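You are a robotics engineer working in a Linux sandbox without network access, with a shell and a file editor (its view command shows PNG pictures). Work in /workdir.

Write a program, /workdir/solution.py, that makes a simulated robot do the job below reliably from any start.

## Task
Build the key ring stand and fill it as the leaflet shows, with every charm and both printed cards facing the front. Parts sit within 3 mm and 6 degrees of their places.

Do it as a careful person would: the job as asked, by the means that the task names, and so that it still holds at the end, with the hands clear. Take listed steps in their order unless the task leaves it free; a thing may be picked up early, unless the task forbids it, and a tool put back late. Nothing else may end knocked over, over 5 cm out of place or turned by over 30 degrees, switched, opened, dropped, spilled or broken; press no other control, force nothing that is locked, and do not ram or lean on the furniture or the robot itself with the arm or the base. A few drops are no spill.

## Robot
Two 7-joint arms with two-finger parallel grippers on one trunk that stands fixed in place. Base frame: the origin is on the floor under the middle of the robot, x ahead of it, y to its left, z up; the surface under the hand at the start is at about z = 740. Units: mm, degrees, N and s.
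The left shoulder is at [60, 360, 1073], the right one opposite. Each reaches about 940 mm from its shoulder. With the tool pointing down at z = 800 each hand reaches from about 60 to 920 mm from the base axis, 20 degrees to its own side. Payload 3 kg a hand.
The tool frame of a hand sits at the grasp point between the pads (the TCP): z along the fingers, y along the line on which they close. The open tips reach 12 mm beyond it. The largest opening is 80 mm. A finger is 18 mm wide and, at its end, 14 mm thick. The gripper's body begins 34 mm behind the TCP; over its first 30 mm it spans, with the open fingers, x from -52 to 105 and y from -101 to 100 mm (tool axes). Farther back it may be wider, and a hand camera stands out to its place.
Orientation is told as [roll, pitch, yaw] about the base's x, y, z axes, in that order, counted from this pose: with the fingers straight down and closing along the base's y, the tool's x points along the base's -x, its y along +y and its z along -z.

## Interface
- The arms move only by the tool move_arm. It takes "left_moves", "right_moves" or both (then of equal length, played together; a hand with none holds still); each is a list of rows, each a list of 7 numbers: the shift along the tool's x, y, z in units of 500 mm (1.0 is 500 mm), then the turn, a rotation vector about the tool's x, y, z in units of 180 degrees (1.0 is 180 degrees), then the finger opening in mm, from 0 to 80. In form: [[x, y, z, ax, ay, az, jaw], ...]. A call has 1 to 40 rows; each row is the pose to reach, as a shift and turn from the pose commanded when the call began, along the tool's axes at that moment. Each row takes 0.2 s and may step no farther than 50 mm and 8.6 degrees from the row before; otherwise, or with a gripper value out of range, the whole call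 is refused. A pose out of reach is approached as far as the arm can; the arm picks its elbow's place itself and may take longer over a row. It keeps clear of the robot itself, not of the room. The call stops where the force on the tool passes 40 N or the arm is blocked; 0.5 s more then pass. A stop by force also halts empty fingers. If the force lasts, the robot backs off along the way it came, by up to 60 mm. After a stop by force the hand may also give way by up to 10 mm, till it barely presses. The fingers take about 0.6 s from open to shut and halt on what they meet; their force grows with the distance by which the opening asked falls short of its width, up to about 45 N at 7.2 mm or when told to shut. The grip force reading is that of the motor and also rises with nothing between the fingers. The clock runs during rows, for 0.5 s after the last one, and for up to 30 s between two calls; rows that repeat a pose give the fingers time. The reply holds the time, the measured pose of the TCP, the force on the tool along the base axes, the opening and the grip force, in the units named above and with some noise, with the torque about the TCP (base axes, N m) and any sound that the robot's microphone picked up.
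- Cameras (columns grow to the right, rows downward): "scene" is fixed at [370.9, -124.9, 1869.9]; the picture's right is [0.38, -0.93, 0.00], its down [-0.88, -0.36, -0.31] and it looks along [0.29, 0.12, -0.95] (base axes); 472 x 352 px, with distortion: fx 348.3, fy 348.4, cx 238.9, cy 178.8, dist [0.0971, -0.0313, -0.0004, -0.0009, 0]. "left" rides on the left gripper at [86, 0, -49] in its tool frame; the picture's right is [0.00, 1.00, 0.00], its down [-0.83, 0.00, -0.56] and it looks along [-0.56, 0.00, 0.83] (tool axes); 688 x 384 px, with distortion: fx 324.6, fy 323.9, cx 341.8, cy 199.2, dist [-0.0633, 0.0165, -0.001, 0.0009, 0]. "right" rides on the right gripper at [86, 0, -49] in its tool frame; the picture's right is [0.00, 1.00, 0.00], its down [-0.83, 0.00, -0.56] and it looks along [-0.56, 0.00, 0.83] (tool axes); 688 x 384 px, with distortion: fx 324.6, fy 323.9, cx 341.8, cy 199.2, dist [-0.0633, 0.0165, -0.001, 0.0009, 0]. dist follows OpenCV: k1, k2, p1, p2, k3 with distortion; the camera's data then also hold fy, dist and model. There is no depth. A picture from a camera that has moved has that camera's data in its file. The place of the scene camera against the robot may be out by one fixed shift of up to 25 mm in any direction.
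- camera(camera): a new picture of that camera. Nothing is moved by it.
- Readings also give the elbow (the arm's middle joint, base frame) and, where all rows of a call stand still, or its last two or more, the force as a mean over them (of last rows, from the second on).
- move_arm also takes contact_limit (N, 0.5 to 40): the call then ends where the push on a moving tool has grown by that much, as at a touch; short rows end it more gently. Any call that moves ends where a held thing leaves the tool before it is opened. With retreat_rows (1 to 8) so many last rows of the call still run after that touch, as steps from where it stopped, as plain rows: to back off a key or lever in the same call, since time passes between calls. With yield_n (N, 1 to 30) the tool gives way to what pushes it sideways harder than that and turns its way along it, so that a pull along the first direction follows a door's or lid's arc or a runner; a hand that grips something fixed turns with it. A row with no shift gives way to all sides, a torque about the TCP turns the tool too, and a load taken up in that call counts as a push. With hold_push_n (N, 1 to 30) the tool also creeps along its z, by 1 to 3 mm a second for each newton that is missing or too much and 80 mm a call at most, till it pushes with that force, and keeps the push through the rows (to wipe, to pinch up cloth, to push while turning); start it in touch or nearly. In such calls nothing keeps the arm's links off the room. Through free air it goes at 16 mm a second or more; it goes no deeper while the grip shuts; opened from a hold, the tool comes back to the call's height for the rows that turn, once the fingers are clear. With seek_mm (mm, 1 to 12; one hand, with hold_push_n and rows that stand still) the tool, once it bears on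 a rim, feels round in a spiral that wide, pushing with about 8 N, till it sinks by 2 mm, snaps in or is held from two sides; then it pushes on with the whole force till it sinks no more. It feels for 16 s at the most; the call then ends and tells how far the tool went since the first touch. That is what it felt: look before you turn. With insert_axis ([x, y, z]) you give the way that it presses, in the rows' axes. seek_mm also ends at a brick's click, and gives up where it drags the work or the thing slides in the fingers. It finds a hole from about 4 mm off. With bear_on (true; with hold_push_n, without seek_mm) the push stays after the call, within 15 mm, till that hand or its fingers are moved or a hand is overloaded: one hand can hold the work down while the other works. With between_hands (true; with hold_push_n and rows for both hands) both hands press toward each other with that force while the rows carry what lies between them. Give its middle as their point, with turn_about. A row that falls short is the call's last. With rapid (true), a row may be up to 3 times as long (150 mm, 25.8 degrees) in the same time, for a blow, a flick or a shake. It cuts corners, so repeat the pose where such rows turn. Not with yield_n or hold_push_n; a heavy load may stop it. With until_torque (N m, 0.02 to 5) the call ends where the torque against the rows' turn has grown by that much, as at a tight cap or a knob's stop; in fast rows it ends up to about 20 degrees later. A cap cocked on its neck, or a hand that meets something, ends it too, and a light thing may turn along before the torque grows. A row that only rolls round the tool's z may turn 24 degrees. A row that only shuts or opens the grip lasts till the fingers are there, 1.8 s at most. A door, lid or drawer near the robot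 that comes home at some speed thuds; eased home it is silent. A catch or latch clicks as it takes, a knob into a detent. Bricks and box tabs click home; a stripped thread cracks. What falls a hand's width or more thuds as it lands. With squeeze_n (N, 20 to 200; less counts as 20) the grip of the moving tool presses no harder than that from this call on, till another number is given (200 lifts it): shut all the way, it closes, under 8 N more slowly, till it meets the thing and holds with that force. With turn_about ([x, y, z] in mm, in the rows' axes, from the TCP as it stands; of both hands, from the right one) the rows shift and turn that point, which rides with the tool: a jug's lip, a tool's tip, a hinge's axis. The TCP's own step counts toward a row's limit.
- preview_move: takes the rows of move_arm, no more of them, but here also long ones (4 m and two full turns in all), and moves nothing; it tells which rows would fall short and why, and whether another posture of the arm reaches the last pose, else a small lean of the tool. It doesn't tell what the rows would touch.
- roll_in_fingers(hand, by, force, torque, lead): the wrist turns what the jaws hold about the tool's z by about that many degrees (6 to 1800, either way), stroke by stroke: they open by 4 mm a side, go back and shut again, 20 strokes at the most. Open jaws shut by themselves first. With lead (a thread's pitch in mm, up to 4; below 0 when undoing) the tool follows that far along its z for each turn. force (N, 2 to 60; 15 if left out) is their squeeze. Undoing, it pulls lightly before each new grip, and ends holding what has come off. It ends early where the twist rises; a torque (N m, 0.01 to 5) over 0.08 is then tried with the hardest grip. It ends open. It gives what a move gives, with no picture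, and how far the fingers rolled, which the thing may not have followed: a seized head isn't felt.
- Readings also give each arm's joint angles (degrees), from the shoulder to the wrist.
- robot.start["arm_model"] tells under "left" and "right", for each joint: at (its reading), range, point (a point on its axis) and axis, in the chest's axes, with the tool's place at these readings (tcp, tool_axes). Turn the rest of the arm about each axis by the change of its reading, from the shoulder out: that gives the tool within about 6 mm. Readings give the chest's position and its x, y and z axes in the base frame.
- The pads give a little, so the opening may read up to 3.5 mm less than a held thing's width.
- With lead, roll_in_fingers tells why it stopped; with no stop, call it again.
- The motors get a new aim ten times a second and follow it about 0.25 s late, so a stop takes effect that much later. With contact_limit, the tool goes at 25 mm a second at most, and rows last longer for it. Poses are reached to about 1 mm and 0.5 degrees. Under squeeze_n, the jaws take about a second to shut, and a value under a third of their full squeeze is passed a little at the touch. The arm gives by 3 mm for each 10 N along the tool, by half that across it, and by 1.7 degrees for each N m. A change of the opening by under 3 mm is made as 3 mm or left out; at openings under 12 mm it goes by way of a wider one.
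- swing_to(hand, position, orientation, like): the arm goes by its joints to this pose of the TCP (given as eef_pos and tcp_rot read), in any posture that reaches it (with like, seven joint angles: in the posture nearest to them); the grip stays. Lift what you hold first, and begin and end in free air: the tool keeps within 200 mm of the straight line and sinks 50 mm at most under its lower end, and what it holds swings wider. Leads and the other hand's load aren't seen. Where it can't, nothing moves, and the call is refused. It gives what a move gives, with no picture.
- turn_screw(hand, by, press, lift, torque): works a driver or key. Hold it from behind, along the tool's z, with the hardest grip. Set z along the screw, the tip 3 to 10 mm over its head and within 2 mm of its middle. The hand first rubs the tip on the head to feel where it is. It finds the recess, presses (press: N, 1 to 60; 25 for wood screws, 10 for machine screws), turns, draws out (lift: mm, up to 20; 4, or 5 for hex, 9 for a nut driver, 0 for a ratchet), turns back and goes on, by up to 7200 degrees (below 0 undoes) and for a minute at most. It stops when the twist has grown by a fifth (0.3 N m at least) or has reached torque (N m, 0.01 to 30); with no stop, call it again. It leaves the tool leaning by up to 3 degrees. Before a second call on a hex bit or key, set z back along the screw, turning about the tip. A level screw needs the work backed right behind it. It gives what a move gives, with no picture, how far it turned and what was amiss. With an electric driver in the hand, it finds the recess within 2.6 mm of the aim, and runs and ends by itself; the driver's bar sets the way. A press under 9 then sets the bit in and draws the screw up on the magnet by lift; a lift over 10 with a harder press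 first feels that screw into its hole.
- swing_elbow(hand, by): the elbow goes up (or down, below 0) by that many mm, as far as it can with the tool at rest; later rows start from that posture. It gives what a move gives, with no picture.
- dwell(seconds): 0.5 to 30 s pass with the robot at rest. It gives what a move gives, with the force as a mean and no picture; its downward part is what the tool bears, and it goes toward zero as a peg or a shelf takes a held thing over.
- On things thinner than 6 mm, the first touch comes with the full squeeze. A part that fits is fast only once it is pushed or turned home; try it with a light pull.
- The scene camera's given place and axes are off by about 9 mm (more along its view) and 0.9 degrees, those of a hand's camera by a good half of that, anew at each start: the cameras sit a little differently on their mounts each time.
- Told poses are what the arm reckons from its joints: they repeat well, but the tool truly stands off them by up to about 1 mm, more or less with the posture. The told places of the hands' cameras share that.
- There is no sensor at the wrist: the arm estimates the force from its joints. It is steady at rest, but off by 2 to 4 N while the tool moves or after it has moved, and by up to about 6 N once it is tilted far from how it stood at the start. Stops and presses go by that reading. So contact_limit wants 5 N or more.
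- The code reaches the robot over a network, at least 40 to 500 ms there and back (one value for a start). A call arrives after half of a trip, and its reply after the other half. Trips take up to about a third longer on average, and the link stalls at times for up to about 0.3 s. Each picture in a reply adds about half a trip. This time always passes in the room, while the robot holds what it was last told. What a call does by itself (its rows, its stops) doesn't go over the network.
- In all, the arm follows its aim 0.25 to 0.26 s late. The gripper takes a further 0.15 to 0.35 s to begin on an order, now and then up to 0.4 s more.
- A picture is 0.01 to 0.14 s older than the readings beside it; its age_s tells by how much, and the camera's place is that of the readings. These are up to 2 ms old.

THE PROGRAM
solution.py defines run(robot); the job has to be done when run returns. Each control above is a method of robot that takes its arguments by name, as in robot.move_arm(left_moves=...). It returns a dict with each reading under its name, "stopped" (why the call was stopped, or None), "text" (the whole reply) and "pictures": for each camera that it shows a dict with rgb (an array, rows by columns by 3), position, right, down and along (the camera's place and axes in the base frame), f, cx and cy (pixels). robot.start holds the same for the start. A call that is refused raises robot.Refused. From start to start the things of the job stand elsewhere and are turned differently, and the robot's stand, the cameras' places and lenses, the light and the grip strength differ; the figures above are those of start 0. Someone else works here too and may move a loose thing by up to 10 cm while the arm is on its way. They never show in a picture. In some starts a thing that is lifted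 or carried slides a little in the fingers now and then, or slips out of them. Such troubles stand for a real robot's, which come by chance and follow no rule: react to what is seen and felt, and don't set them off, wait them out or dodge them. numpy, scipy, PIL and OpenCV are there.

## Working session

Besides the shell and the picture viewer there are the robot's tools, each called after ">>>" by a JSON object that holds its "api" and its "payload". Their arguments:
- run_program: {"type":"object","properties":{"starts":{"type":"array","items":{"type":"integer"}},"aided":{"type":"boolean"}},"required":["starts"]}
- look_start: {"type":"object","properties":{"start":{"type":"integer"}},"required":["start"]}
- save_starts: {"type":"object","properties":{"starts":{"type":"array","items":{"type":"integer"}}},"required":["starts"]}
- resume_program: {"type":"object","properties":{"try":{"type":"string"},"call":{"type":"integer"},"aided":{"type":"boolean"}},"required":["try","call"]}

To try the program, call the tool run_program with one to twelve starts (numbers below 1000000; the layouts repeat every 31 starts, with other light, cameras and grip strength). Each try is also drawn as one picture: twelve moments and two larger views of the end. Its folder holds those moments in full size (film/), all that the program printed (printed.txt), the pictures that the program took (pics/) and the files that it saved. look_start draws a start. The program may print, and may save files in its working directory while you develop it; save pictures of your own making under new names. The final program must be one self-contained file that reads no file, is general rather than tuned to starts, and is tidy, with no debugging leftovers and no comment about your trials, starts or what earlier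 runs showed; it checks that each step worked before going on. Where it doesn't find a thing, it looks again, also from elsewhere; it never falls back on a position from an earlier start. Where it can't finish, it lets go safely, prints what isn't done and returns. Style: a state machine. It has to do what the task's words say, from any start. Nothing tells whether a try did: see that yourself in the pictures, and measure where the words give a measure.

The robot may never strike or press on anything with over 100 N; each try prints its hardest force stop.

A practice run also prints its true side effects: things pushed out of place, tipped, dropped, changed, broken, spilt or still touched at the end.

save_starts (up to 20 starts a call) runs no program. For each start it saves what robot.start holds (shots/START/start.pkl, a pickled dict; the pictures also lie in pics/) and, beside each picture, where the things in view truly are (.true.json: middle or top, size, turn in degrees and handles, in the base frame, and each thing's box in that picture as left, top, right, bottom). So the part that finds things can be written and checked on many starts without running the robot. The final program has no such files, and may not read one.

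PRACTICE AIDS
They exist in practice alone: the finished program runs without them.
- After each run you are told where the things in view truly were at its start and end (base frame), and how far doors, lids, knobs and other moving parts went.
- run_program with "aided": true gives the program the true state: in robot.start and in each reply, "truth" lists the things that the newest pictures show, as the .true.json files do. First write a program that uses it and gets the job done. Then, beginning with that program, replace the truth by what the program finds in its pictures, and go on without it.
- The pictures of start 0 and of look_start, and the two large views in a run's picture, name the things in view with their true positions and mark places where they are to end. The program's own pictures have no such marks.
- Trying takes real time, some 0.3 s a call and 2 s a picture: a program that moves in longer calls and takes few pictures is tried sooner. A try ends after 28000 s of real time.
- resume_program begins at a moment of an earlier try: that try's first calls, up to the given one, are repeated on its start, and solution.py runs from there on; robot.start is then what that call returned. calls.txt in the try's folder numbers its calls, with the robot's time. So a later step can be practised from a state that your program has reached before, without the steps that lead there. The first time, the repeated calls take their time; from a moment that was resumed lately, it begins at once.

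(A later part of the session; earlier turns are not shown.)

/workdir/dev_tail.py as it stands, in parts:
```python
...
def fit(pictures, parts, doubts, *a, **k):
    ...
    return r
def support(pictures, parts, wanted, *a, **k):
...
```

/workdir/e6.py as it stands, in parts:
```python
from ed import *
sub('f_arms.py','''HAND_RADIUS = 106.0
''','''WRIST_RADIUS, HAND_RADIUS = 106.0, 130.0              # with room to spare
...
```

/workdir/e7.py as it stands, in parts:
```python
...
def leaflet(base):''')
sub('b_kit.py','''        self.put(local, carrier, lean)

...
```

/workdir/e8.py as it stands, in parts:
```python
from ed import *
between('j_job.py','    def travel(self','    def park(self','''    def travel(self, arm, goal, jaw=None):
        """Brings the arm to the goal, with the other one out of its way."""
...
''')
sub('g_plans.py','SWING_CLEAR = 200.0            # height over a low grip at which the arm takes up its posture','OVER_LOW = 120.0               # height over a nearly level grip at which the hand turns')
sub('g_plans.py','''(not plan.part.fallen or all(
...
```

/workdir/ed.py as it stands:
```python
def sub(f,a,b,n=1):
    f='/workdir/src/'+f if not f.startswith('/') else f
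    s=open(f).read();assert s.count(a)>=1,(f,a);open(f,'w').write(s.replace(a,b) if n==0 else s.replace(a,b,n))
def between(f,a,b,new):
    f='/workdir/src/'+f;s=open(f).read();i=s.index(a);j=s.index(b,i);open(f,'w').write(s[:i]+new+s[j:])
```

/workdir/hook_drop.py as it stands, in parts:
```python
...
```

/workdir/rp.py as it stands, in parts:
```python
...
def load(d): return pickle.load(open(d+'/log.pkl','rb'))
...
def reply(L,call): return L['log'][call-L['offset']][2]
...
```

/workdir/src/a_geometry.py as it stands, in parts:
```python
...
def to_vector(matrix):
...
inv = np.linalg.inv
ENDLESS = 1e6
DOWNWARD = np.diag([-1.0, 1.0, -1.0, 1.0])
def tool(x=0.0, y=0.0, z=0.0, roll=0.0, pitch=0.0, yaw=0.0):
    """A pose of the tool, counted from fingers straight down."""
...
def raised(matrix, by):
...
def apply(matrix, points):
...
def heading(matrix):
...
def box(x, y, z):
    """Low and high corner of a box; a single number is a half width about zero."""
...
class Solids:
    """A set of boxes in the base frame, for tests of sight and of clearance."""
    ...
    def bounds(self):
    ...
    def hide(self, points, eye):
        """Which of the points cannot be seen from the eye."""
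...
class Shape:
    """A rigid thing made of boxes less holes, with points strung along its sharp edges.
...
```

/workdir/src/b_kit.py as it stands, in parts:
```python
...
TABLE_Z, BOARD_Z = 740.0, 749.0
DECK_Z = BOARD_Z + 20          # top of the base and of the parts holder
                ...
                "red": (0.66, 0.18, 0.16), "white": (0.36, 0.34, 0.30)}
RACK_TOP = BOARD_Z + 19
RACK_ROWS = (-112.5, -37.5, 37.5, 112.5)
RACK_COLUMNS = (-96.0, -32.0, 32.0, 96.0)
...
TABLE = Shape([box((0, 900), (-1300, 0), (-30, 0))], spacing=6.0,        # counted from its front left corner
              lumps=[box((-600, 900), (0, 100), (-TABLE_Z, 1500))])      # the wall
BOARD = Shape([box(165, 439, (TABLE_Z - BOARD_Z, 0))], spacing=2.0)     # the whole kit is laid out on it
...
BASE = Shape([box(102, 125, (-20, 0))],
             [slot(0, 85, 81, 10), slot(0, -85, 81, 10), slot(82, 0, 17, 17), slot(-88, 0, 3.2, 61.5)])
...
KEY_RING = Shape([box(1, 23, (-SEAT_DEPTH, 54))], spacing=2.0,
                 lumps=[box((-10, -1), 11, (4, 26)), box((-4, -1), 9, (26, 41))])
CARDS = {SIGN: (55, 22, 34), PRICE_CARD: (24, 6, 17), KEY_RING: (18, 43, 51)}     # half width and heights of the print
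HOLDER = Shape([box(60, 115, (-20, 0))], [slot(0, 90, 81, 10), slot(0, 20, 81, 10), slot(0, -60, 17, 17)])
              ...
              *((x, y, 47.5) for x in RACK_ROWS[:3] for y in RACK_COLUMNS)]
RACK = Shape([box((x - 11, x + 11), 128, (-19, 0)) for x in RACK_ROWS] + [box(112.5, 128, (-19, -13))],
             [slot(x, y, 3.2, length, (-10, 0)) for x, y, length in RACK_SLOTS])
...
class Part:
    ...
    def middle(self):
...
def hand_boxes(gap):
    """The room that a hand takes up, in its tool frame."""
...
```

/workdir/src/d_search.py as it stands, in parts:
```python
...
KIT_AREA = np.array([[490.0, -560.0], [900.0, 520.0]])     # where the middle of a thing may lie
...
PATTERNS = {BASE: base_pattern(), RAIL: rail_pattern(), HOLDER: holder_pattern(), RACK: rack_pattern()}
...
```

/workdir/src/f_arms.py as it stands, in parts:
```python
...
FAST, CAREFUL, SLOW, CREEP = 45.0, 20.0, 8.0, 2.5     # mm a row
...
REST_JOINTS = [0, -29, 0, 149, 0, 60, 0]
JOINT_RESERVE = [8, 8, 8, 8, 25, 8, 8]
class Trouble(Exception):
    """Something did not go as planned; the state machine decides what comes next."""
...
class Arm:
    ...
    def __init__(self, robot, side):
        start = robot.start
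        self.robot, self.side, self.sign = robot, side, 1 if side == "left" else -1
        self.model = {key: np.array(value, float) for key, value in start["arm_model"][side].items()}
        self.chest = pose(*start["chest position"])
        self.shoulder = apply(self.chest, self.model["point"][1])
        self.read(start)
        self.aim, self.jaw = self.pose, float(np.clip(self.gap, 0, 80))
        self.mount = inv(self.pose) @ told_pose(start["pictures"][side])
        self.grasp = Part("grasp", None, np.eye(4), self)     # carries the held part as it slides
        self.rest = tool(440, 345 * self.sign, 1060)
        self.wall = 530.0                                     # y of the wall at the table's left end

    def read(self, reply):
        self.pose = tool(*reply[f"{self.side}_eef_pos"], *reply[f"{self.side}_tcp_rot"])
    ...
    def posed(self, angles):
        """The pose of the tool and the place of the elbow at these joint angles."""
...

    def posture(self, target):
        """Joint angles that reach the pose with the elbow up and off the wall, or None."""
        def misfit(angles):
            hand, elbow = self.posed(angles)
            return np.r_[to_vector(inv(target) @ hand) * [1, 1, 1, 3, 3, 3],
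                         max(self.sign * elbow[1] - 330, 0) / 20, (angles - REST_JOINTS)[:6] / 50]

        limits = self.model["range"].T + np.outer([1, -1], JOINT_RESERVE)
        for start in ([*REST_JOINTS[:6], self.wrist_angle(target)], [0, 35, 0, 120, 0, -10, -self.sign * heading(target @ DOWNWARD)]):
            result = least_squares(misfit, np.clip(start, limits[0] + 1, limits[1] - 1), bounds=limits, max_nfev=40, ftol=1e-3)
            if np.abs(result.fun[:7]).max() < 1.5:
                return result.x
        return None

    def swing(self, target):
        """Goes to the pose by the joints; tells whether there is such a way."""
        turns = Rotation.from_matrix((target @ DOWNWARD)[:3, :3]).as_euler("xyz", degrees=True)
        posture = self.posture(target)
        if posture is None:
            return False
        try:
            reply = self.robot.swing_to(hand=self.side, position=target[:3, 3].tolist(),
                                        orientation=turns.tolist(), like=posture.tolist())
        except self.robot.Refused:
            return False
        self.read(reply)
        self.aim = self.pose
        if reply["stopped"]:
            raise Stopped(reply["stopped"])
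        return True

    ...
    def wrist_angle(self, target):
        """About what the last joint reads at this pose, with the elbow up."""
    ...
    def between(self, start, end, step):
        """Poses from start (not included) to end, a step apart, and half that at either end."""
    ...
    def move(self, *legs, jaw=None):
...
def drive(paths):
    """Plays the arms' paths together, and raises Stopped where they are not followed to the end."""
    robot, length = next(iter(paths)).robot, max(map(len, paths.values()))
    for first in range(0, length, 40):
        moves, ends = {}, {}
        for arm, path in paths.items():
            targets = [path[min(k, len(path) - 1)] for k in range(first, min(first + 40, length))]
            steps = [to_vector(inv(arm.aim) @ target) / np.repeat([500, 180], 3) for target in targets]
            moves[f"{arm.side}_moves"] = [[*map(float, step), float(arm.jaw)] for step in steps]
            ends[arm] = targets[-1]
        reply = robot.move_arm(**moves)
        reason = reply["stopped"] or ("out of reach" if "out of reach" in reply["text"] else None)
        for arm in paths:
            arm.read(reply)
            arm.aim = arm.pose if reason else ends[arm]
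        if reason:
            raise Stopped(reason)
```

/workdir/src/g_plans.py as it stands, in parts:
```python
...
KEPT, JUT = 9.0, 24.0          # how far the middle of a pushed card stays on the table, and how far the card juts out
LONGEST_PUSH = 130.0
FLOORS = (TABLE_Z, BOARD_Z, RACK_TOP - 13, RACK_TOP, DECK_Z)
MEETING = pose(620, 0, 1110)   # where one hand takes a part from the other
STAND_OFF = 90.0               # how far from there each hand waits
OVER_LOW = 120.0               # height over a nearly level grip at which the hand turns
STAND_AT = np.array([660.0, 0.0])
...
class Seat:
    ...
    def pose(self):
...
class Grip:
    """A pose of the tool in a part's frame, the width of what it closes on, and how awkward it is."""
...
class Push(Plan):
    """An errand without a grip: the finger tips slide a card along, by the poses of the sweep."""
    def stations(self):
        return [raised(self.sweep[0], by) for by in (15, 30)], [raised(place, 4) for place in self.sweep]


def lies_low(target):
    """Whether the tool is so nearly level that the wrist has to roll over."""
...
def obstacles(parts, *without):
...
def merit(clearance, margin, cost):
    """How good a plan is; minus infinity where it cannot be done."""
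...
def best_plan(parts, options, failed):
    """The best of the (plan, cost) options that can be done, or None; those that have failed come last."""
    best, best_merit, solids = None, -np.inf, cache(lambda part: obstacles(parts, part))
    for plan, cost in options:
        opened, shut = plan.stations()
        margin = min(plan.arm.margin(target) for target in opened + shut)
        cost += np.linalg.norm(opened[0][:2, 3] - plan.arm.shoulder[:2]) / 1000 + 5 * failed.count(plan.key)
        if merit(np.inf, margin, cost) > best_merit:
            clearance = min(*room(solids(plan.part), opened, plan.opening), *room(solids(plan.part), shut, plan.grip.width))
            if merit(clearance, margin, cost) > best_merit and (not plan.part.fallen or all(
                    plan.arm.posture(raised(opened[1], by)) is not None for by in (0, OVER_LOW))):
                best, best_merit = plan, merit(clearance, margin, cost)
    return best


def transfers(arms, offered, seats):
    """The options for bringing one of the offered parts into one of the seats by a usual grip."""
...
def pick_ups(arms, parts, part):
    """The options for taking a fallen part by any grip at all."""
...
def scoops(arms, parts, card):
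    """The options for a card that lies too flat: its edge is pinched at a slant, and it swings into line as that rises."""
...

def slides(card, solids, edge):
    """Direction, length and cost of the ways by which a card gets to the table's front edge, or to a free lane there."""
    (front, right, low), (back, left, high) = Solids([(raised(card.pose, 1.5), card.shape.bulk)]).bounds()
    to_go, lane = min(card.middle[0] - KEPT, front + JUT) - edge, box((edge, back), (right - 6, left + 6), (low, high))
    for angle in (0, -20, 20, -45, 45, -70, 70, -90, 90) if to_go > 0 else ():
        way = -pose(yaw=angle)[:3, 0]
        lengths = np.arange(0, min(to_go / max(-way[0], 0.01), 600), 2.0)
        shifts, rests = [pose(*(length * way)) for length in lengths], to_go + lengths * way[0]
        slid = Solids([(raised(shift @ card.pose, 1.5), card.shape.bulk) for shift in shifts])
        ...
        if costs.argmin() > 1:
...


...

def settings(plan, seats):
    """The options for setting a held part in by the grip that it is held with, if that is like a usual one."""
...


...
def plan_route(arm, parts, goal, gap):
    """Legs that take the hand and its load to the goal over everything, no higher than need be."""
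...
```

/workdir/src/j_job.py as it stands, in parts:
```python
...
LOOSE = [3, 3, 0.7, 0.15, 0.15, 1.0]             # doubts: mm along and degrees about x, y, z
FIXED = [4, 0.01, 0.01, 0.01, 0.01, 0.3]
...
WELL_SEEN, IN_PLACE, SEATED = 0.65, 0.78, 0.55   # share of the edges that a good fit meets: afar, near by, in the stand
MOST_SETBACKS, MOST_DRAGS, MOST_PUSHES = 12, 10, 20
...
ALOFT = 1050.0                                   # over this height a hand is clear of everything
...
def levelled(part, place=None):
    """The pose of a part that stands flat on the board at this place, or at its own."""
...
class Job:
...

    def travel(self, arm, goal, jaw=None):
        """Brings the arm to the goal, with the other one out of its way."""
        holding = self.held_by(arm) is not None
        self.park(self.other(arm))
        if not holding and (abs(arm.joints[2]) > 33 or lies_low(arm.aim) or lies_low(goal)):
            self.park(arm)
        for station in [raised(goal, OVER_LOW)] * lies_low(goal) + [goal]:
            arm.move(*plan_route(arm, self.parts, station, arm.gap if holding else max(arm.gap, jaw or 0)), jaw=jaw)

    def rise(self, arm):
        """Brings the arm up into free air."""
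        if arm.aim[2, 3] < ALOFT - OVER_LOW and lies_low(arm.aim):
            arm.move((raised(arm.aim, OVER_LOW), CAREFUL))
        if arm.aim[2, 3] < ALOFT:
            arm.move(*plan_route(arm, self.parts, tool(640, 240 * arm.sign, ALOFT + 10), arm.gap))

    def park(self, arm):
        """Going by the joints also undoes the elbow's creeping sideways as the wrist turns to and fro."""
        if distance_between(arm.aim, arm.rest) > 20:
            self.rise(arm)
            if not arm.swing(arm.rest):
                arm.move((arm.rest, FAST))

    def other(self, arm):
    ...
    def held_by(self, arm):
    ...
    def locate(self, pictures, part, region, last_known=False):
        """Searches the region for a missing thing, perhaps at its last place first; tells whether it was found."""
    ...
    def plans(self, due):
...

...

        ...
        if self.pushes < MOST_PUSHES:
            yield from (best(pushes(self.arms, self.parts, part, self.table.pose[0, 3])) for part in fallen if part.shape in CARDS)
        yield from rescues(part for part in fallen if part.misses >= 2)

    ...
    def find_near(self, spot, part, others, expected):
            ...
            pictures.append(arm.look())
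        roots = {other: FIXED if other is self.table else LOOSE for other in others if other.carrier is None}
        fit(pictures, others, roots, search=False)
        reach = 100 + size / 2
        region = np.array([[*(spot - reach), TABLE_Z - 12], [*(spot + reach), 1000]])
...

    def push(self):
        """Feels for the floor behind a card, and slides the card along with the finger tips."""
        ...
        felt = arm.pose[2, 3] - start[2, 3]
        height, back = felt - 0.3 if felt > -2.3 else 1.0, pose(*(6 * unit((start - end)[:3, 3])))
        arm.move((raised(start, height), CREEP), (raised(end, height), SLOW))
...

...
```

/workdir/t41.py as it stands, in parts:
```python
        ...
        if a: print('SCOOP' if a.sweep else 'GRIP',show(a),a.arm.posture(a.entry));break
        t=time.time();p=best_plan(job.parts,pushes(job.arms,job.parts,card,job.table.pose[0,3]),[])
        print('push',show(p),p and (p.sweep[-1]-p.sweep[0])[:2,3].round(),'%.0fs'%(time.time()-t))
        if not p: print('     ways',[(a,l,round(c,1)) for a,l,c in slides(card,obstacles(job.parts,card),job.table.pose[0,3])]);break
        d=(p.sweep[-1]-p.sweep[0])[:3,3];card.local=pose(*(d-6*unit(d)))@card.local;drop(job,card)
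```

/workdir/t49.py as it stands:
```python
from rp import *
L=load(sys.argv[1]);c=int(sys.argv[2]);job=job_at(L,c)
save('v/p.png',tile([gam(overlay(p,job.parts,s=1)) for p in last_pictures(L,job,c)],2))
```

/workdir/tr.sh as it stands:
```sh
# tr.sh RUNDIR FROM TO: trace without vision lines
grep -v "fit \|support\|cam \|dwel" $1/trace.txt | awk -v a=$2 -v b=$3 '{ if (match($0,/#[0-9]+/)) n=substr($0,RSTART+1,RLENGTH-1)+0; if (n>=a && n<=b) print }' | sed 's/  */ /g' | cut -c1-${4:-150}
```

View /workdir/v/p.png

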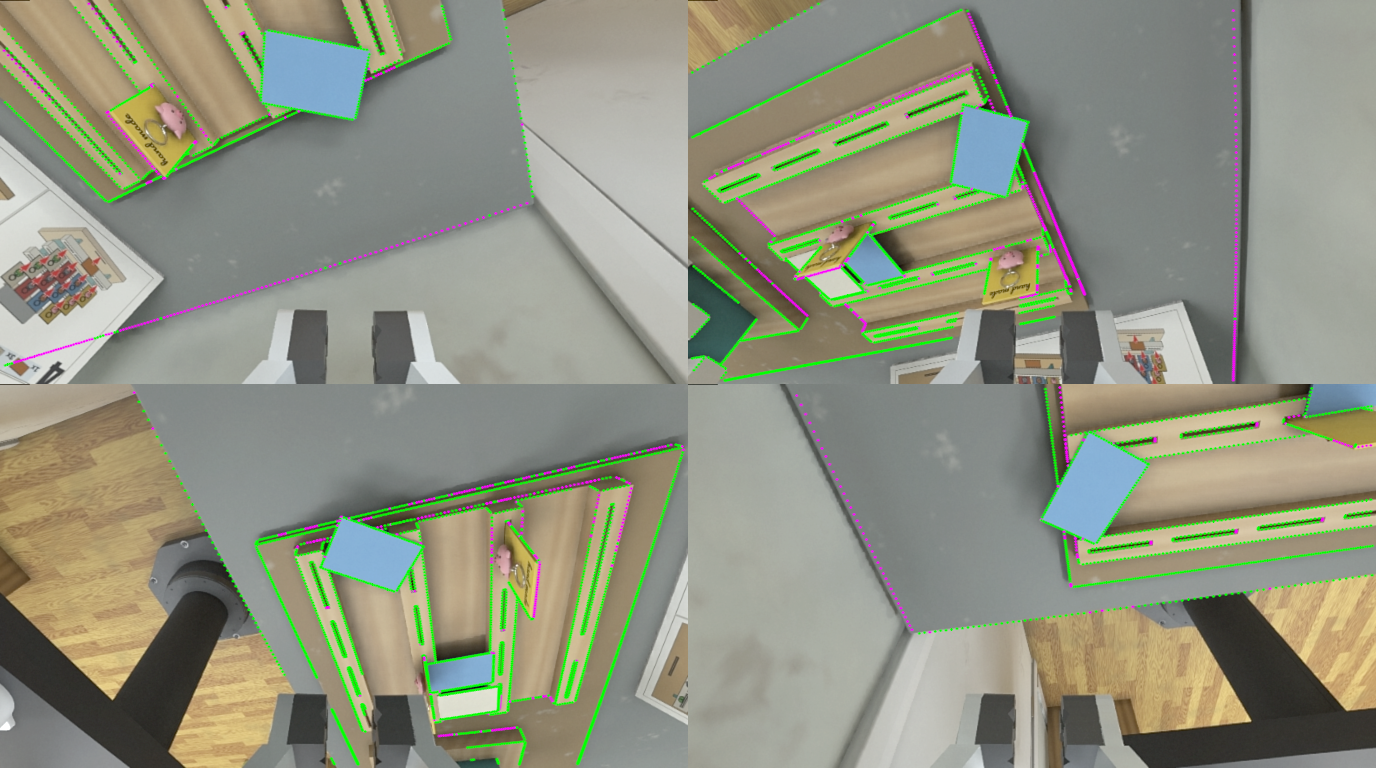

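```bash
cd /workdir && cat > e20.py <<'E'
from ed import *
# ---- arms
sub('f_arms.py','''        self.wall = 530.0                                     # y of the wall at the table's left end
''','''        self.wall = 530.0                                     # y of the wall at the table's left end
        self.jams = 0                                         # moves in a row that its posture did not allow
''')
between('f_arms.py','    def posture(self, target):','    def swing(','''    def posture(self, target, like=None):
        """Joint angles that reach the pose with the elbow up and off the wall, or None."""
        def misfit(angles):
            hand, elbow = self.posed(angles)
            return np.r_[to_vector(inv(target) @ hand) * [1, 1, 1, 3, 3, 3],
                         max(self.sign * elbow[1] - 330, 0) / 20, (angles - REST_JOINTS)[:6] / 50]

        low, high = self.model["range"].T + np.outer([1, -1], JOINT_RESERVE)
        upright = [*REST_JOINTS[:6], self.wrist_angle(target)]
        reaching = [0, 35, 0, 120, 0, -10, -self.sign * heading(target @ DOWNWARD)]
        for start in (upright, reaching) if like is None else [like]:
            result = least_squares(misfit, np.clip(start, low + 1, high - 1), bounds=(low, high), max_nfev=40, ftol=1e-3)
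            if np.abs(result.fun[:7]).max() < 1.5:
                return result.x
        return None

    def strain(self, first, second):
        """How near the elbow and the wrist come to their stops on a short way from one pose to another."""
        start = self.posture(first)
        end = None if start is None else self.posture(second, start)
        if end is None or np.abs(end - start).max() > 45:
            return np.inf
        elbow, wrist = np.abs([start, end]).max(0)[3:5]
        return max(elbow - 150, 0) / 4 + max(wrist - 110, 0) / 8

''')
sub('f_arms.py','''        self.read(reply)
        self.aim = self.pose
        if reply["stopped"]:''','''        self.read(reply)
        self.aim, self.jams = self.pose, 0
        if reply["stopped"]:''')
sub('f_arms.py','''            arm.aim = arm.pose if reason else ends[arm]
''','''            arm.aim = arm.pose if reason else ends[arm]
            arm.jams = arm.jams + 1 if reason and ("reach" in reason or "blocked" in reason) else 0
''')
# ---- kit
sub('b_kit.py','''RACK_TOP = BOARD_Z + 19
''','''RACK_TOP, RACK_END = BOARD_Z + 19, 128.0
''')
sub('b_kit.py','''RACK = Shape([box((x - 11, x + 11), 128, (-19, 0)) for x in RACK_ROWS] + [box(112.5, 128, (-19, -13))],''','''RACK = Shape([box((x - 11, x + 11), RACK_END, (-19, 0)) for x in RACK_ROWS] + [box(112.5, RACK_END, (-19, -13))],''')
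sub('b_kit.py','''              lumps=[box((-600, 900), (0, 100), (-TABLE_Z, 1500))])      # the wall''','''              lumps=[box((0, 900), (0, 100), (-TABLE_Z, 1500)),          # the wall, and the door in it
                     box((-900, 0), (-25, 100), (-TABLE_Z, 1500))])''')
# ---- plans
sub('g_plans.py','''FLOORS = (TABLE_Z, BOARD_Z, RACK_TOP - 13, RACK_TOP, DECK_Z)''','''FLOORS = (TABLE_Z, BOARD_Z, RACK_TOP - 13, RACK_TOP - 5, RACK_TOP, DECK_Z)''')
sub('g_plans.py','OVER_LOW = 120.0               # height over a nearly level grip at which the hand turns','OVER_LOW = 70.0                # height over a nearly level grip at which the hand turns')
sub('g_plans.py','[raised(place, 4) for place in self.sweep]','[raised(place, 3) for place in self.sweep]')
between('g_plans.py','            if merit(clearance, margin, cost) > best_merit and (not','    return best\n\n\ndef transfers','''            if plan.part.fallen and merit(clearance, margin, cost) > best_merit:
                cost += plan.arm.strain(raised(opened[-1], OVER_LOW), opened[0])
            if merit(clearance, margin, cost) > best_merit:
                best, best_merit = plan, merit(clearance, margin, cost)
''')
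between('g_plans.py','def slides(','def settings(','''def slides(card, solids, rack, edge):
    """Direction, length and cost of the ways by which a card gets to the table's front edge, or to a free lane there.

    On the rack it keeps to its trough and stops as it tips over the end; from on top, it then leans there.
    """
    (front, right, low), (back, left, high) = Solids([(raised(card.pose, 1.5), card.shape.bulk)]).bounds()
    to_go, lane = min(card.middle[0] - KEPT, front + JUT) - edge, box((edge, back), (right - 6, left + 6), (low, high))
    x, y, z = apply(inv(rack.pose), card.middle)
    on_rack = abs(x) < RACK_ROWS[-1] and abs(y) < RACK_END and z > -13
    for angle in heading(rack.pose) + np.array([-90, 90]) if on_rack else (0, -20, 20, -45, 45, -70, 70, -90, 90):
        way = -pose(yaw=angle)[:3, 0]
        tipping = RACK_END + 5 - y * np.sign(way[1]) if on_rack else ENDLESS
        lengths = np.arange(0, min(max(to_go, 1) / max(-way[0], 0.01), 600), 2.0)
        shifts, rests = [pose(*(length * way)) for length in lengths], to_go + lengths * way[0]
        slid = Solids([(raised(shift @ card.pose, 1.5), card.shape.bulk) for shift in shifts])
        clearances = slid.clearances(solids).reshape(len(shifts), -1).min(1)
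        free = np.logical_and.accumulate(clearances > min(clearances[0], 0) - 2)
        leads_on = (rests < 3) | (Solids([(shift, [lane]) for shift in shifts]).clearances(solids) > 0)
        leads_on |= (lengths > tipping + 12) & (z > -3)
        costs = np.where(free & leads_on, rests / 40 + lengths / 200 + (rests >= 3), np.inf)
        if costs.argmin() > 1:
            yield angle, min(lengths[costs.argmin()], tipping, LONGEST_PUSH), costs.min()


def pushes(arms, parts, card, rack, edge):
    """The options for pushing a card with the finger tips, which should meet it on both sides of its middle."""
    itself, behind = Solids([(card.pose, card.shape.bulk)]), np.arange(100, 0, -1.5)
    rim, (low, high) = apply(card.pose, card.shape.points), np.array(itself.bounds())[:, 2]
    for (angle, length, cost), floor, (yaw, gap), (roll, pitch), aside in itertools.product(
            slides(card, obstacles(parts, card), rack, edge), [floor for floor in FLOORS if low - 6 < floor < high - 1],
            ((0, 16), (180, 16), (0, 0), (180, 0), (90, 0), (-90, 0)),
            ((0, 0), (0, -10), (10, -10), (-10, -10), (0, -20), (0, -30)), (0, -8, 8)):
        way, across = -pose(yaw=angle)[:3, 0], pose(yaw=angle)[:3, 1]
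        hand, fingers = pose(roll=roll, pitch=pitch) @ tool(yaw=angle + yaw), hand_boxes(gap)[:6]
        hand = pose(*(card.middle + aside * across - 12 * hand[:3, 2])[:2],
                    floor - Solids([(hand, fingers)]).bounds()[0][2]) @ hand
        met = Solids([(raised(pose(*(-100 * way)) @ hand, 1), fingers)]).hide(rim, card.middle - ENDLESS * way)
        met = (rim[met] - card.middle)[(rim[met] - card.middle) @ way < 0] @ across
        if len(met) and min(met.max(), -met.min()) > 2:
            coming = Solids([(pose(*(-by * way)) @ raised(hand, up), fingers) for by in behind for up in (1, 8, 16)])
            touch = behind[(coming.clearances(itself).reshape(len(behind), -1).min(1) < 0).argmax()]
            sweep = [pose(*((by - touch) * way)) @ hand for by in np.linspace(-7, length, 10)]
            cost += 20 / min(met.max(), -met.min()) + max(floor - low, 0) / 4 + np.hypot(roll * 3, pitch) / 15
            yield from ((Push(arm, card, Grip(np.eye(4), gap, 0), gap, sweep=sweep), cost) for arm in arms)


''')
# ---- job
sub('j_job.py','pushes(self.arms, self.parts, part, self.table.pose[0, 3])) for part in fallen if part.shape in CARDS)','pushes(self.arms, self.parts, part, self.rack, self.table.pose[0, 3]))\n                        for part in fallen if part.shape in CARDS)')
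between('j_job.py','    def travel(','    def park(','''    def travel(self, arm, goal, jaw=None):
        """Brings the arm to the goal, with the other one out of its way."""
        holding = self.held_by(arm) is not None
        self.park(self.other(arm))
        if arm.jams > 1 or (not holding and (abs(arm.joints[2]) > 33 or lies_low(arm.aim) or lies_low(goal))):
            self.park(arm)
        if not holding and lies_low(goal) and not arm.swing(raised(goal, OVER_LOW)):
            raise Trouble("the hand cannot get down so low")
        arm.move(*plan_route(arm, self.parts, goal, arm.gap if holding else max(arm.gap, jaw or 0)), jaw=jaw)

    def rise(self, arm):
        """Brings the arm up into free air; from an awkward posture it goes by the joints."""
        if arm.aim[2, 3] > ALOFT:
            return
        low = lies_low(arm.aim)
        if low and arm.jams < 2:
            arm.move((raised(arm.aim, OVER_LOW), CAREFUL))
        if not ((low or arm.jams > 1) and arm.swing(arm.rest)):
            arm.move(*plan_route(arm, self.parts, tool(640, 240 * arm.sign, ALOFT + 10), arm.gap))

''')
sub('j_job.py','''        roots = {other: FIXED if other is self.table else LOOSE for other in others if other.carrier is None}
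        fit(pictures, others, roots, search=False)
''','''        self.measure_around(pictures, others)
''')
sub('j_job.py','''    def push(self):''','''    def measure_around(self, pictures, parts):
        """Fits anew what the pictures show of the loose things; one that has been knocked away is sought."""
        roots = [part for part in parts if part.carrier is None]
        for root in roots:
            if root.shape in PATTERNS and not root.fallen and 0 < support(pictures, parts, [root], 1.0, 400) < WELL_SEEN:
                self.missing = [root]
                self.locate(pictures, root, np.clip(root.pose[:2, 3] + [[-130], [130]], *KIT_AREA), last_known=True)
            elif root.shape in (BASE, HOLDER, RACK):
                root.local = levelled(root)
        fit(pictures, parts, {root: FIXED if root is self.table else LOOSE for root in roots}, search=False)

    def push(self):''')
sub('j_job.py','felt - 0.3 if felt > -2.3 else 1.0,','felt - 0.3 if felt > -2.3 else 0.0,')
E
python e20.py && sed -i 's/job.parts,card,job.table.pose\[0,3\])/job.parts,card,job.rack,job.table.pose[0,3])/; s/slides(card,obstacles(job.parts,card),job.table/slides(card,obstacles(job.parts,card),job.rack,job.table/' t41.py && cat > mksc.py <<'E'
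import pickle,sys
d=sys.argv[1]
L=pickle.load(open(d+'/log.pkl','rb'))
for c in sys.argv[2:]:
    pickle.dump((d,L['snaps'][int(c)]),open('v/sc_%s_%s.pkl'%(d[5:],c),'wb'))
E
python mksc.py runs/038_start117 529 583 601 621 639; grep -n "^PLAN" runs/038_start114/trace.txt | cut -c1-120 | sed -n 12,24p; python mksc.py runs/038_start114 409; time python t41.py v/sc_038_start117_529.pkl v/sc_038_start117_583.pkl v/sc_038_start114_409.pkl
```

```text
546:PLAN @255 right rail -> rail 2 [   0. -105.   -6.] [ 0. -0. -1.] 26
574:PLAN @266 right rail -> rail 3 [   0. -104.   -6.] [ 0.  0. -1.] 26
611:PLAN @283 left sign -> sign [ 0.  0. 42.] [ 0.  0. -1.] 2
657:PLAN @305 left sign -> push [779. 214. 780.] [ 0.  0. -1.] [0. 0. 0.] [0. 0. 1.] 0
719:PLAN @335 left sign -> push [780. 221. 767.] [ 0.  0. -1.] [0. 0. 0.] [0. 0. 1.] 0
756:PLAN @353 left sign -> push [775. 352. 767.] [ 0.  0. -1.] [0. 0. 0.] [0. 0. 1.] 0
793:PLAN @371 left sign -> push [825. 472. 752.] [ 0.  0. -1.] [0. 0. 0.] [0. 0. 1.] 0
830:PLAN @389 left sign -> push [692. 474. 756.] [ 0.17  0.17 -0.97] [0. 0. 0.] [0. 0. 1.] 0
869:PLAN @409 left sign -> free [485. 477. 741.] [0.96 0.27 0.02] [  0.  -2. -17.] [ 0.   -0.26  0.97] 2.0
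1124:PLAN @542 left sign -> free [485. 488. 740.] [0.96 0.27 0.04] [  0. -12. -17.] [ 0.   -0.26  0.97] 2.0
038_start117_529 white
  at [706. 223. 770.] [-0.01 -0.    1.  ] 1s push ('left', 0, array([704., 267., 776.]), 'z', array([ 0.17,  0.  , -0.98]), 'x', array([-0.98,  0.  , -0.17])) [ -0. -43.] 5s
  at [706. 186. 770.] [-0.01 -0.    1.  ] 1s push ('left', 0, array([706., 224., 775.]), 'z', array([ 0.,  0., -1.]), 'x', array([0., 1., 0.])) [  0. -31.] 13s
  at [706. 161. 759.] [-0. -0.  1.] 1s push None None 4s
     ways [(0, 130.0, np.float64(1.0)), (-20, np.float64(4.0), np.float64(5.6))]
038_start117_583 blue
  at [631. 352. 770.] [ 0.01 -0.02  1.  ] 1s push ('left', 0, array([629., 308., 776.]), 'z', array([ 0.17,  0.  , -0.98]), 'x', array([ 0.98, -0.  ,  0.17])) [  0. 108.] 5s
  at [631. 454. 770.] [ 0.01 -0.02  1.  ] 1s push ('left', 16, array([682., 435., 781.]), 'z', array([ 0.,  0., -1.]), 'x', array([-0.94,  0.34,  0.  ])) [-121.   44.] 11s
  at [515. 496. 750.] [ 0. -0.  1.] 6s GRIP ('left', np.float64(14.0), array([479., 488., 750.]), 'z', array([0.71, 0.7 , 0.  ]), 'x', array([-0.7 ,  0.71,  0.  ])) [  26.09   49.09  -14.9   144.54 -121.14   86.7   106.52]
038_start114_409 sign
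  at [517. 476. 741.] [-0.02  0.01  1.  ] 8s GRIP ('left', np.float64(14.0), array([487., 418., 741.]), 'z', array([0.7 , 0.71, 0.01]), 'x', array([-0.71,  0.7 , -0.02])) [  31.48   49.95   -9.65  140.3  -110.1    87.08  102.91]
real	0m58.133s
user	0m57.831s
sys	0m0.456s
```

```bash
cd /workdir && cat > hook_first.py <<'E'
def _HOOK(job, R):
    inner = job.plans
    def plans(due):
        fallen = [p for p in job.parts if p.fallen]
        if not fallen: raise Trouble('practice over')
        for part in fallen:
            best = lambda o: best_plan(job.parts, o, job.failed)
            yield best(transfers(job.arms, [part], [seat for seat in due if seat.wants == part.name]))
            yield best(pick_ups(job.arms, job.parts, part))
            yield best(scoops(job.arms, job.parts, part))
            yield best(pushes(job.arms, job.parts, part, job.rack, job.table.pose[0, 3]))
        raise Trouble('no plan')
    job.plans = plans
    job.finish = lambda: None
E
python mk.py resume runs/038_start117 529 hook hook_first.py stop 8
```

```text
snapshots at [25, 47, 89, 101, 118, 135, 155, 172, 189, 206, 228, 279, 299, 317, 335, 357, 375, 393, 411, 429, 449, 469, 489, 509, 529, 551, 571, 583, 601, 621, 639, 680, 700, 712, 732, 919, 936, 953, 970, 989, 1006, 1023, 1040, 1057, 1077, 1094, 1111, 1128, 1146, 1163, 1180, 1199, 1216, 1233, 1250, 1267, 1287, 1304, 1321, 1338, 1356, 1373, 1390, 1409, 1426, 1443, 1460, 1477, 1497, 1514, 1531, 1548, 1566, 1583, 1600, 1619, 1636, 1653, 1670, 1687, 1707, 1724, 1741, 1758, 1776, 1793, 1810]
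```

>>> {"api": "resume_program", "payload": {"try": "038_start117", "call": 529}}

```text
start 117: the program ran to its end; ended at 905 s after 18 calls; force stops 0; side effects: none; picture: runs/039_start117/film.png
truly, at the start (base frame, mm): key ring stand base middle [735.0, 20.0, 759.0], turned -90.0 degrees; stepped side middle [795.0, -180.0, 802.0], turned -90.0 degrees; stepped side middle [795.0, -250.0, 802.0], turned -90.0 degrees; slotted rail middle [572.0, -275.0, 761.0], turned -90.0 degrees; slotted rail middle [629.0, -275.0, 761.0], turned -90.0 degrees; slotted rail middle [686.0, -275.0, 761.0], turned -90.0 degrees; carded pig key ring middle [659.0, 288.0, 791.0], turned -90.0 degrees; carded pig key ring middle [584.0, 352.0, 791.0], turned -90.0 degrees; carded pig key ring middle [734.0, 416.0, 791.0], turned -90.0 degrees; carded bear key ring middle [584.0, 224.0, 791.0], turned -90.0 degrees; carded bear key ring middle [734.0, 288.0, 791.0], turned -90.0 degrees; carded bear key ring middle [659.0, 416.0, 791.0], turned -90.0 degrees; carded cat key ring middle [584.0, 416.0, 791.0], turned -90.0 degrees; carded cat key ring middle [659.0, 224.0, 791.0], turned -90.0 degrees; carded cat key ring middle [734.0, 352.0, 791.0], turned -90.0 degrees; carded frog key ring middle [659.0, 352.0, 791.0], turned -90.0 degrees
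truly, at the end (base frame, mm): key ring stand base middle [669.0, 0.0, 759.0], turned -93.0 degrees; stepped side middle [665.0, -85.0, 802.0], turned -93.0 degrees; stepped side middle [673.0, 85.0, 802.0], turned -93.0 degrees; slotted rail middle [621.0, 3.0, 795.0], turned 87.0 degrees; slotted rail middle [669.0, 1.0, 823.0], turned -93.0 degrees; slotted rail middle [717.0, -2.0, 851.0], turned -93.0 degrees; carded pig key ring middle [658.0, 288.0, 791.0], turned -90.0 degrees; carded pig key ring middle [619.0, 89.0, 829.0], turned -93.0 degrees; carded pig key ring middle [734.0, 416.0, 791.0], turned -90.0 degrees; carded bear key ring middle [617.0, 32.0, 829.0], turned -93.0 degrees; carded bear key ring middle [733.0, 288.0, 791.0], turned -90.0 degrees; carded bear key ring middle [659.0, 416.0, 791.0], turned -90.0 degrees; carded cat key ring middle [614.0, -25.0, 829.0], turned -93.0 degrees; carded cat key ring middle [661.0, -27.0, 857.0], turned -93.0 degrees; carded cat key ring middle [709.0, -30.0, 885.0], turned -93.0 degrees; carded frog key ring middle [706.0, -87.0, 885.0], turned -93.0 degrees
FOUND white seated [738. 224. 792.] x [ 1.   -0.    0.06] z [-0.06  0.    1.  ]
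choose: practice over
END 904.9
```

```bash
cd /workdir && sh tr.sh runs/039_start117 0 600; python t49.py runs/039_start117 547
```

```text
 [choose]
PLAN @529 left white -> push [704. 267. 776.] [ 0.17 0. -0.98] [0. 0. 0.] [0. 0. 1.] 0
 [push]
 #530 880s move l n31 [703.9 267. 806.3] e [ 0.1 -0. -0.1 0.1 -0.2 0.1] F [ 0.2 -0.6 0.2] gap 0.0 18.2 
 #533 884s move l n10 [703.5 267.2 773.2] e [-0.3 0.2 0.3 0.1 -0.2 0.1] F [-0.8 0.1 0.6] gap 0.0 18.3 
 #534 886s move l n10 [702.8 223.8 776.5] e [-0.9 0.1 0.1 0.1 -0.2 0.1] F [-0.3 0.7 0. ] gap 0.0 18.1 
 #535 888s move l n4 [703.8 229.3 806.5] e [ 0.1 -0.4 0.1 -0.1 0.3 0.1] F [0. 0.1 0.5] gap 0.0 18.0 
 [recover]
 #536 891s move l n15 [705.7 186. 940.5] e [-0.1 0.3 0.5 0. 0.1 -0. ] F [-0.1 0.3 1.2] gap 14.1 0.0 
 #539 896s move l n12 [705.8 185.4 939.8] e [ 0. -0.3 -0.2 -0. -0.1 0. ] F [-0.1 1.1 0.2] gap 14.1 0.1 
 #542 900s move l n12 [705.9 185.8 940.2] e [ 0.1 0.1 0.2 0. 0.1 -0.3] F [0.6 0.6 0. ] gap 14.1 0.0 
 #545 904s move l n12 [705.8 185.5 939.9] e [ 0. -0.2 -0.1 -0.1 0.1 -0.1] F [-0.1 -0.7 0.6] gap 14.1 0.1 
 lettering [[210, 240], [0, 232], [0, 0], [0, 0]]
FOUND white seated [738. 224. 792.] x [ 1. -0. 0.06] z [-0.06 0. 1. ]
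 [choose]
choose: practice over
END 904.9
```

View /workdir/v/p.png

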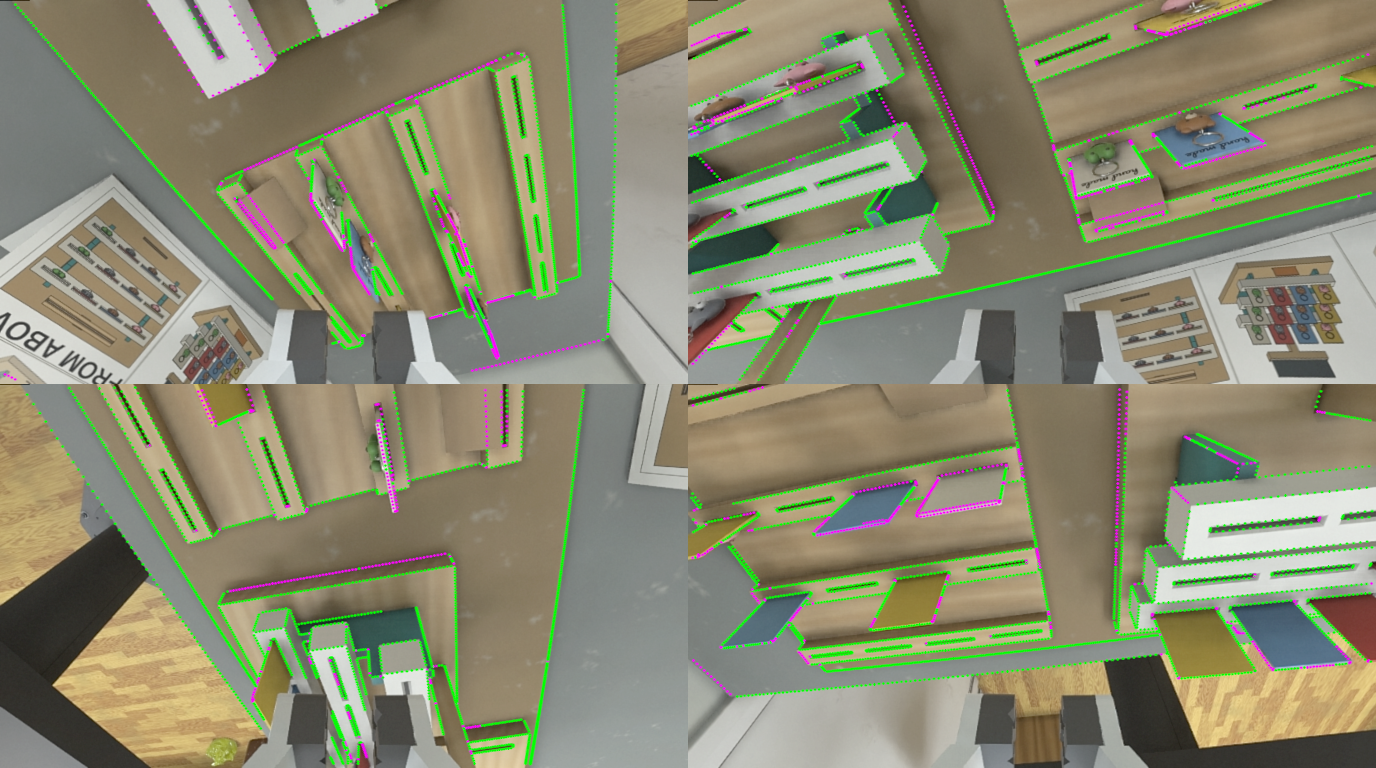

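```bash
cd /workdir && cat > h.py <<'E'
exec(open('/workdir/hook_drop.py').read()) if False else None
E
cat hook_drop.py > h.py && cat >> h.py <<'E'
_HOOK0 = _HOOK
def _HOOK(job, R):
    _HOOK0(job, R)
    inner = job.plans
    def plans(due):
        best = lambda o: best_plan(job.parts, o, job.failed)
        for part in [p for p in job.parts if p.fallen and p.misses < 2 and any(s.wants == p.name for s in due)]:
            yield best(transfers(job.arms, [part], [seat for seat in due if seat.wants == part.name]))
            yield best(pick_ups(job.arms, job.parts, part))
            yield best(scoops(job.arms, job.parts, part))
            yield best(pushes(job.arms, job.parts, part, job.rack, job.table.pose[0, 3]))
        yield from inner(due)
    job.plans = plans
_SEED=2;_ROWS=(3,6);MOST_SETBACKS=20;MOST_PUSHES=25
def _WHICH(rng): return lambda part,n: part.shape is KEY_RING and part.origin.host.part.shape is RACK and n<5
E
grep -n "^PLAN" runs/028_start100/trace.txt | cut -c1-100 | sed -n 8,14p;  grep -n "^PLAN" runs/028_start113/trace.txt | cut -c1-100 | sed -n 8,14p
```

```text
343:PLAN @168 left sign -> sign [ 0.  0. 42.] [ 0.  0. -1.] 2
387:PLAN @188 left price card -> price card [ 0.  0. 29.] [ 0.  0. -1.] 2
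426:PLAN @207 left white -> white key ring in row 1 [ 0.  0. 52.] [ 0.  0. -1.] 2
468:PLAN @225 left red -> red key ring in row 1 [ 0.  0. 52.] [ 0.  0. -1.] 2
510:PLAN @243 left yellow -> yellow key ring in row 1 [ 0.  0. 52.] [ 0.  0. -1.] 2
554:PLAN @263 left blue -> blue key ring in row 1 [ 0.  0. 52.] [ 0.  0. -1.] 2
596:PLAN @281 left red -> white key ring in row 2 [  0. -11.  52.] [ 0.  0. -1.] 2
303:PLAN @156 left sign -> sign [ 0. 20. 42.] [ 0.  0. -1.] 2
347:PLAN @176 left price card -> price card [ 0.  0. 29.] [ 0.  0. -1.] 2
385:PLAN @194 left white -> white key ring in row 1 [ 0.  0. 52.] [ 0.  0. -1.] 2
427:PLAN @212 left red -> red key ring in row 1 [ 0.  0. 52.] [ 0.  0. -1.] 2
469:PLAN @230 left yellow -> yellow key ring in row 1 [ 0.  0. 52.] [ 0.  0. -1.] 2
513:PLAN @250 left blue -> blue key ring in row 1 [ 0.  0. 52.] [ 0.  0. -1.] 2
555:PLAN @268 left red -> white key ring in row 2 [  0. -11.  52.] [ 0.  0. -1.] 2
```

```bash
cd /workdir && python mk.py resume runs/028_start113 194 hook h.py stop 30
```

```text
snapshots at [25, 44, 69, 88, 105, 122, 139, 156, 176, 194, 212, 230, 250, 268, 286, 306, 326, 346, 366, 384, 402, 420, 438, 456, 474, 492]
```

>>> {"api": "resume_program", "payload": {"try": "028_start113", "call": 194}}

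```text
start 113: the program ran to its end; ended at 1782 s after 554 calls; force stops 0; side effects: di bear0 on the floor; picture: runs/040_start113/film.png
truly, at the start (base frame, mm): key ring stand base middle [707.0, -9.0, 759.0], turned 88.0 degrees; stepped side middle [788.0, -229.0, 802.0], turned -91.0 degrees; stepped side middle [787.0, -298.0, 802.0], turned -91.0 degrees; slotted rail middle [559.0, -275.0, 761.0], turned -99.0 degrees; slotted rail middle [620.0, -320.0, 761.0], turned -91.0 degrees; slotted rail middle [677.0, -321.0, 761.0], turned -91.0 degrees; carded pig key ring middle [660.0, 242.0, 791.0], turned -91.0 degrees; carded pig key ring middle [587.0, 307.0, 791.0], turned -91.0 degrees; carded pig key ring middle [738.0, 369.0, 791.0], turned -91.0 degrees; carded bear key ring middle [584.0, 179.0, 791.0], turned -91.0 degrees; carded bear key ring middle [735.0, 241.0, 791.0], turned -91.0 degrees; carded bear key ring middle [663.0, 370.0, 791.0], turned -91.0 degrees; carded cat key ring middle [588.0, 371.0, 791.0], turned -91.0 degrees; carded cat key ring middle [659.0, 178.0, 791.0], turned -91.0 degrees; carded cat key ring middle [737.0, 305.0, 791.0], turned -91.0 degrees; carded frog key ring middle [662.0, 306.0, 791.0], turned -91.0 degrees
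truly, at the end (base frame, mm): key ring stand base middle [664.0, -2.0, 759.0], turned -91.0 degrees; stepped side middle [662.0, -87.0, 802.0], turned -91.0 degrees; stepped side middle [666.0, 83.0, 802.0], turned -91.0 degrees; slotted rail middle [616.0, -1.0, 795.0], turned -91.0 degrees; slotted rail middle [664.0, -2.0, 823.0], turned -91.0 degrees; slotted rail middle [712.0, -3.0, 851.0], turned -91.0 degrees; carded pig key ring middle [630.0, 283.0, 791.0], turned -104.0 degrees; carded pig key ring middle [611.0, 85.0, 829.0], turned -91.0 degrees; carded pig key ring middle [734.0, 389.0, 791.0], turned -104.0 degrees; carded bear key ring middle [605.0, 361.0, 4.0], turned -41.0 degrees; carded bear key ring middle [703.0, 265.0, 791.0], turned -104.0 degrees; carded bear key ring middle [762.0, 241.0, 772.0], turned 88.0 degrees; carded cat key ring middle [608.0, -29.0, 829.0], turned -91.0 degrees; carded cat key ring middle [615.0, 220.0, 791.0], turned -104.0 degrees; carded cat key ring middle [719.0, 327.0, 791.0], turned -104.0 degrees; carded frog key ring middle [646.0, 345.0, 791.0], turned -104.0 degrees
DROPPED white row 5 at [601.  99. 908.]
set_in: artificial drop
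FOUND white fallen [540. 139. 758.] x [-0.49  0.03  0.87] z [0.87 0.01 0.49]
FOUND white fallen [524. 132. 749.] x [-0.34  0.01  0.94] z [ 0.91 -0.23  0.34]
DROPPED red row 3 at [597. 304. 908.]
set_in: artificial drop
FOUND red fallen [592. 342. 802.] x [ 0.99 -0.01  0.1 ] z [-0.1   0.    0.99]
DROPPED yellow row 5 at [610. 151. 908.]
set_in: artificial drop
FOUND yellow fallen [602. 190. 789.] x [ 0.99 -0.02  0.1 ] z [-0.1  -0.01  0.99]
DROPPED blue row 3 at [573. 165. 978.]
set_in: artificial drop
the blue is not to be found
FOUND blue fallen [614.  27. 828.] x [ 1.   -0.02  0.06] z [-0.06  0.    1.  ]
DROPPED blue row 5 at [646. 261. 978.]
set_in: artificial drop
FOUND blue fallen [608. 256. 764.] x [-0.32  0.01 -0.95] z [-0.12 -0.99  0.03]
FOUND blue fallen [625. 385. 757.] x [-0.   -0.02 -1.  ] z [-0.2  -0.98  0.02]
FOUND blue fallen [629. 403. 757.] x [ 0.   -0.01 -1.  ] z [-0.23 -0.97  0.01]
FOUND blue fallen [635. 423. 757.] x [ 0.01 -0.02 -1.  ] z [-0.31 -0.95  0.01]
FOUND blue fallen [639. 437. 757.] x [ 0.01  0.   -1.  ] z [-0.34 -0.94 -0.01]
FOUND blue fallen [642. 451. 753.] x [-0.09 -0.34 -0.94] z [-0.2  -0.91  0.35]
FOUND blue fallen [644. 473. 742.] x [ 0. -0. -1.] z [-0.22 -0.98 -0.  ]
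regrip: no way to grip the blue anew
regrip: no way to grip the blue anew
regrip: no way to grip the blue anew
regrip: no way to grip the blue anew
regrip: no way to grip the blue anew
not done: blue key ring in row 1, red key ring in row 2, red key ring in row 3, white key ring in row 3, white key ring in row 2, blue key ring in row 2, blue key ring in row 3, yellow key ring in row 3, yellow key ring in row 2
END 1782.3
```

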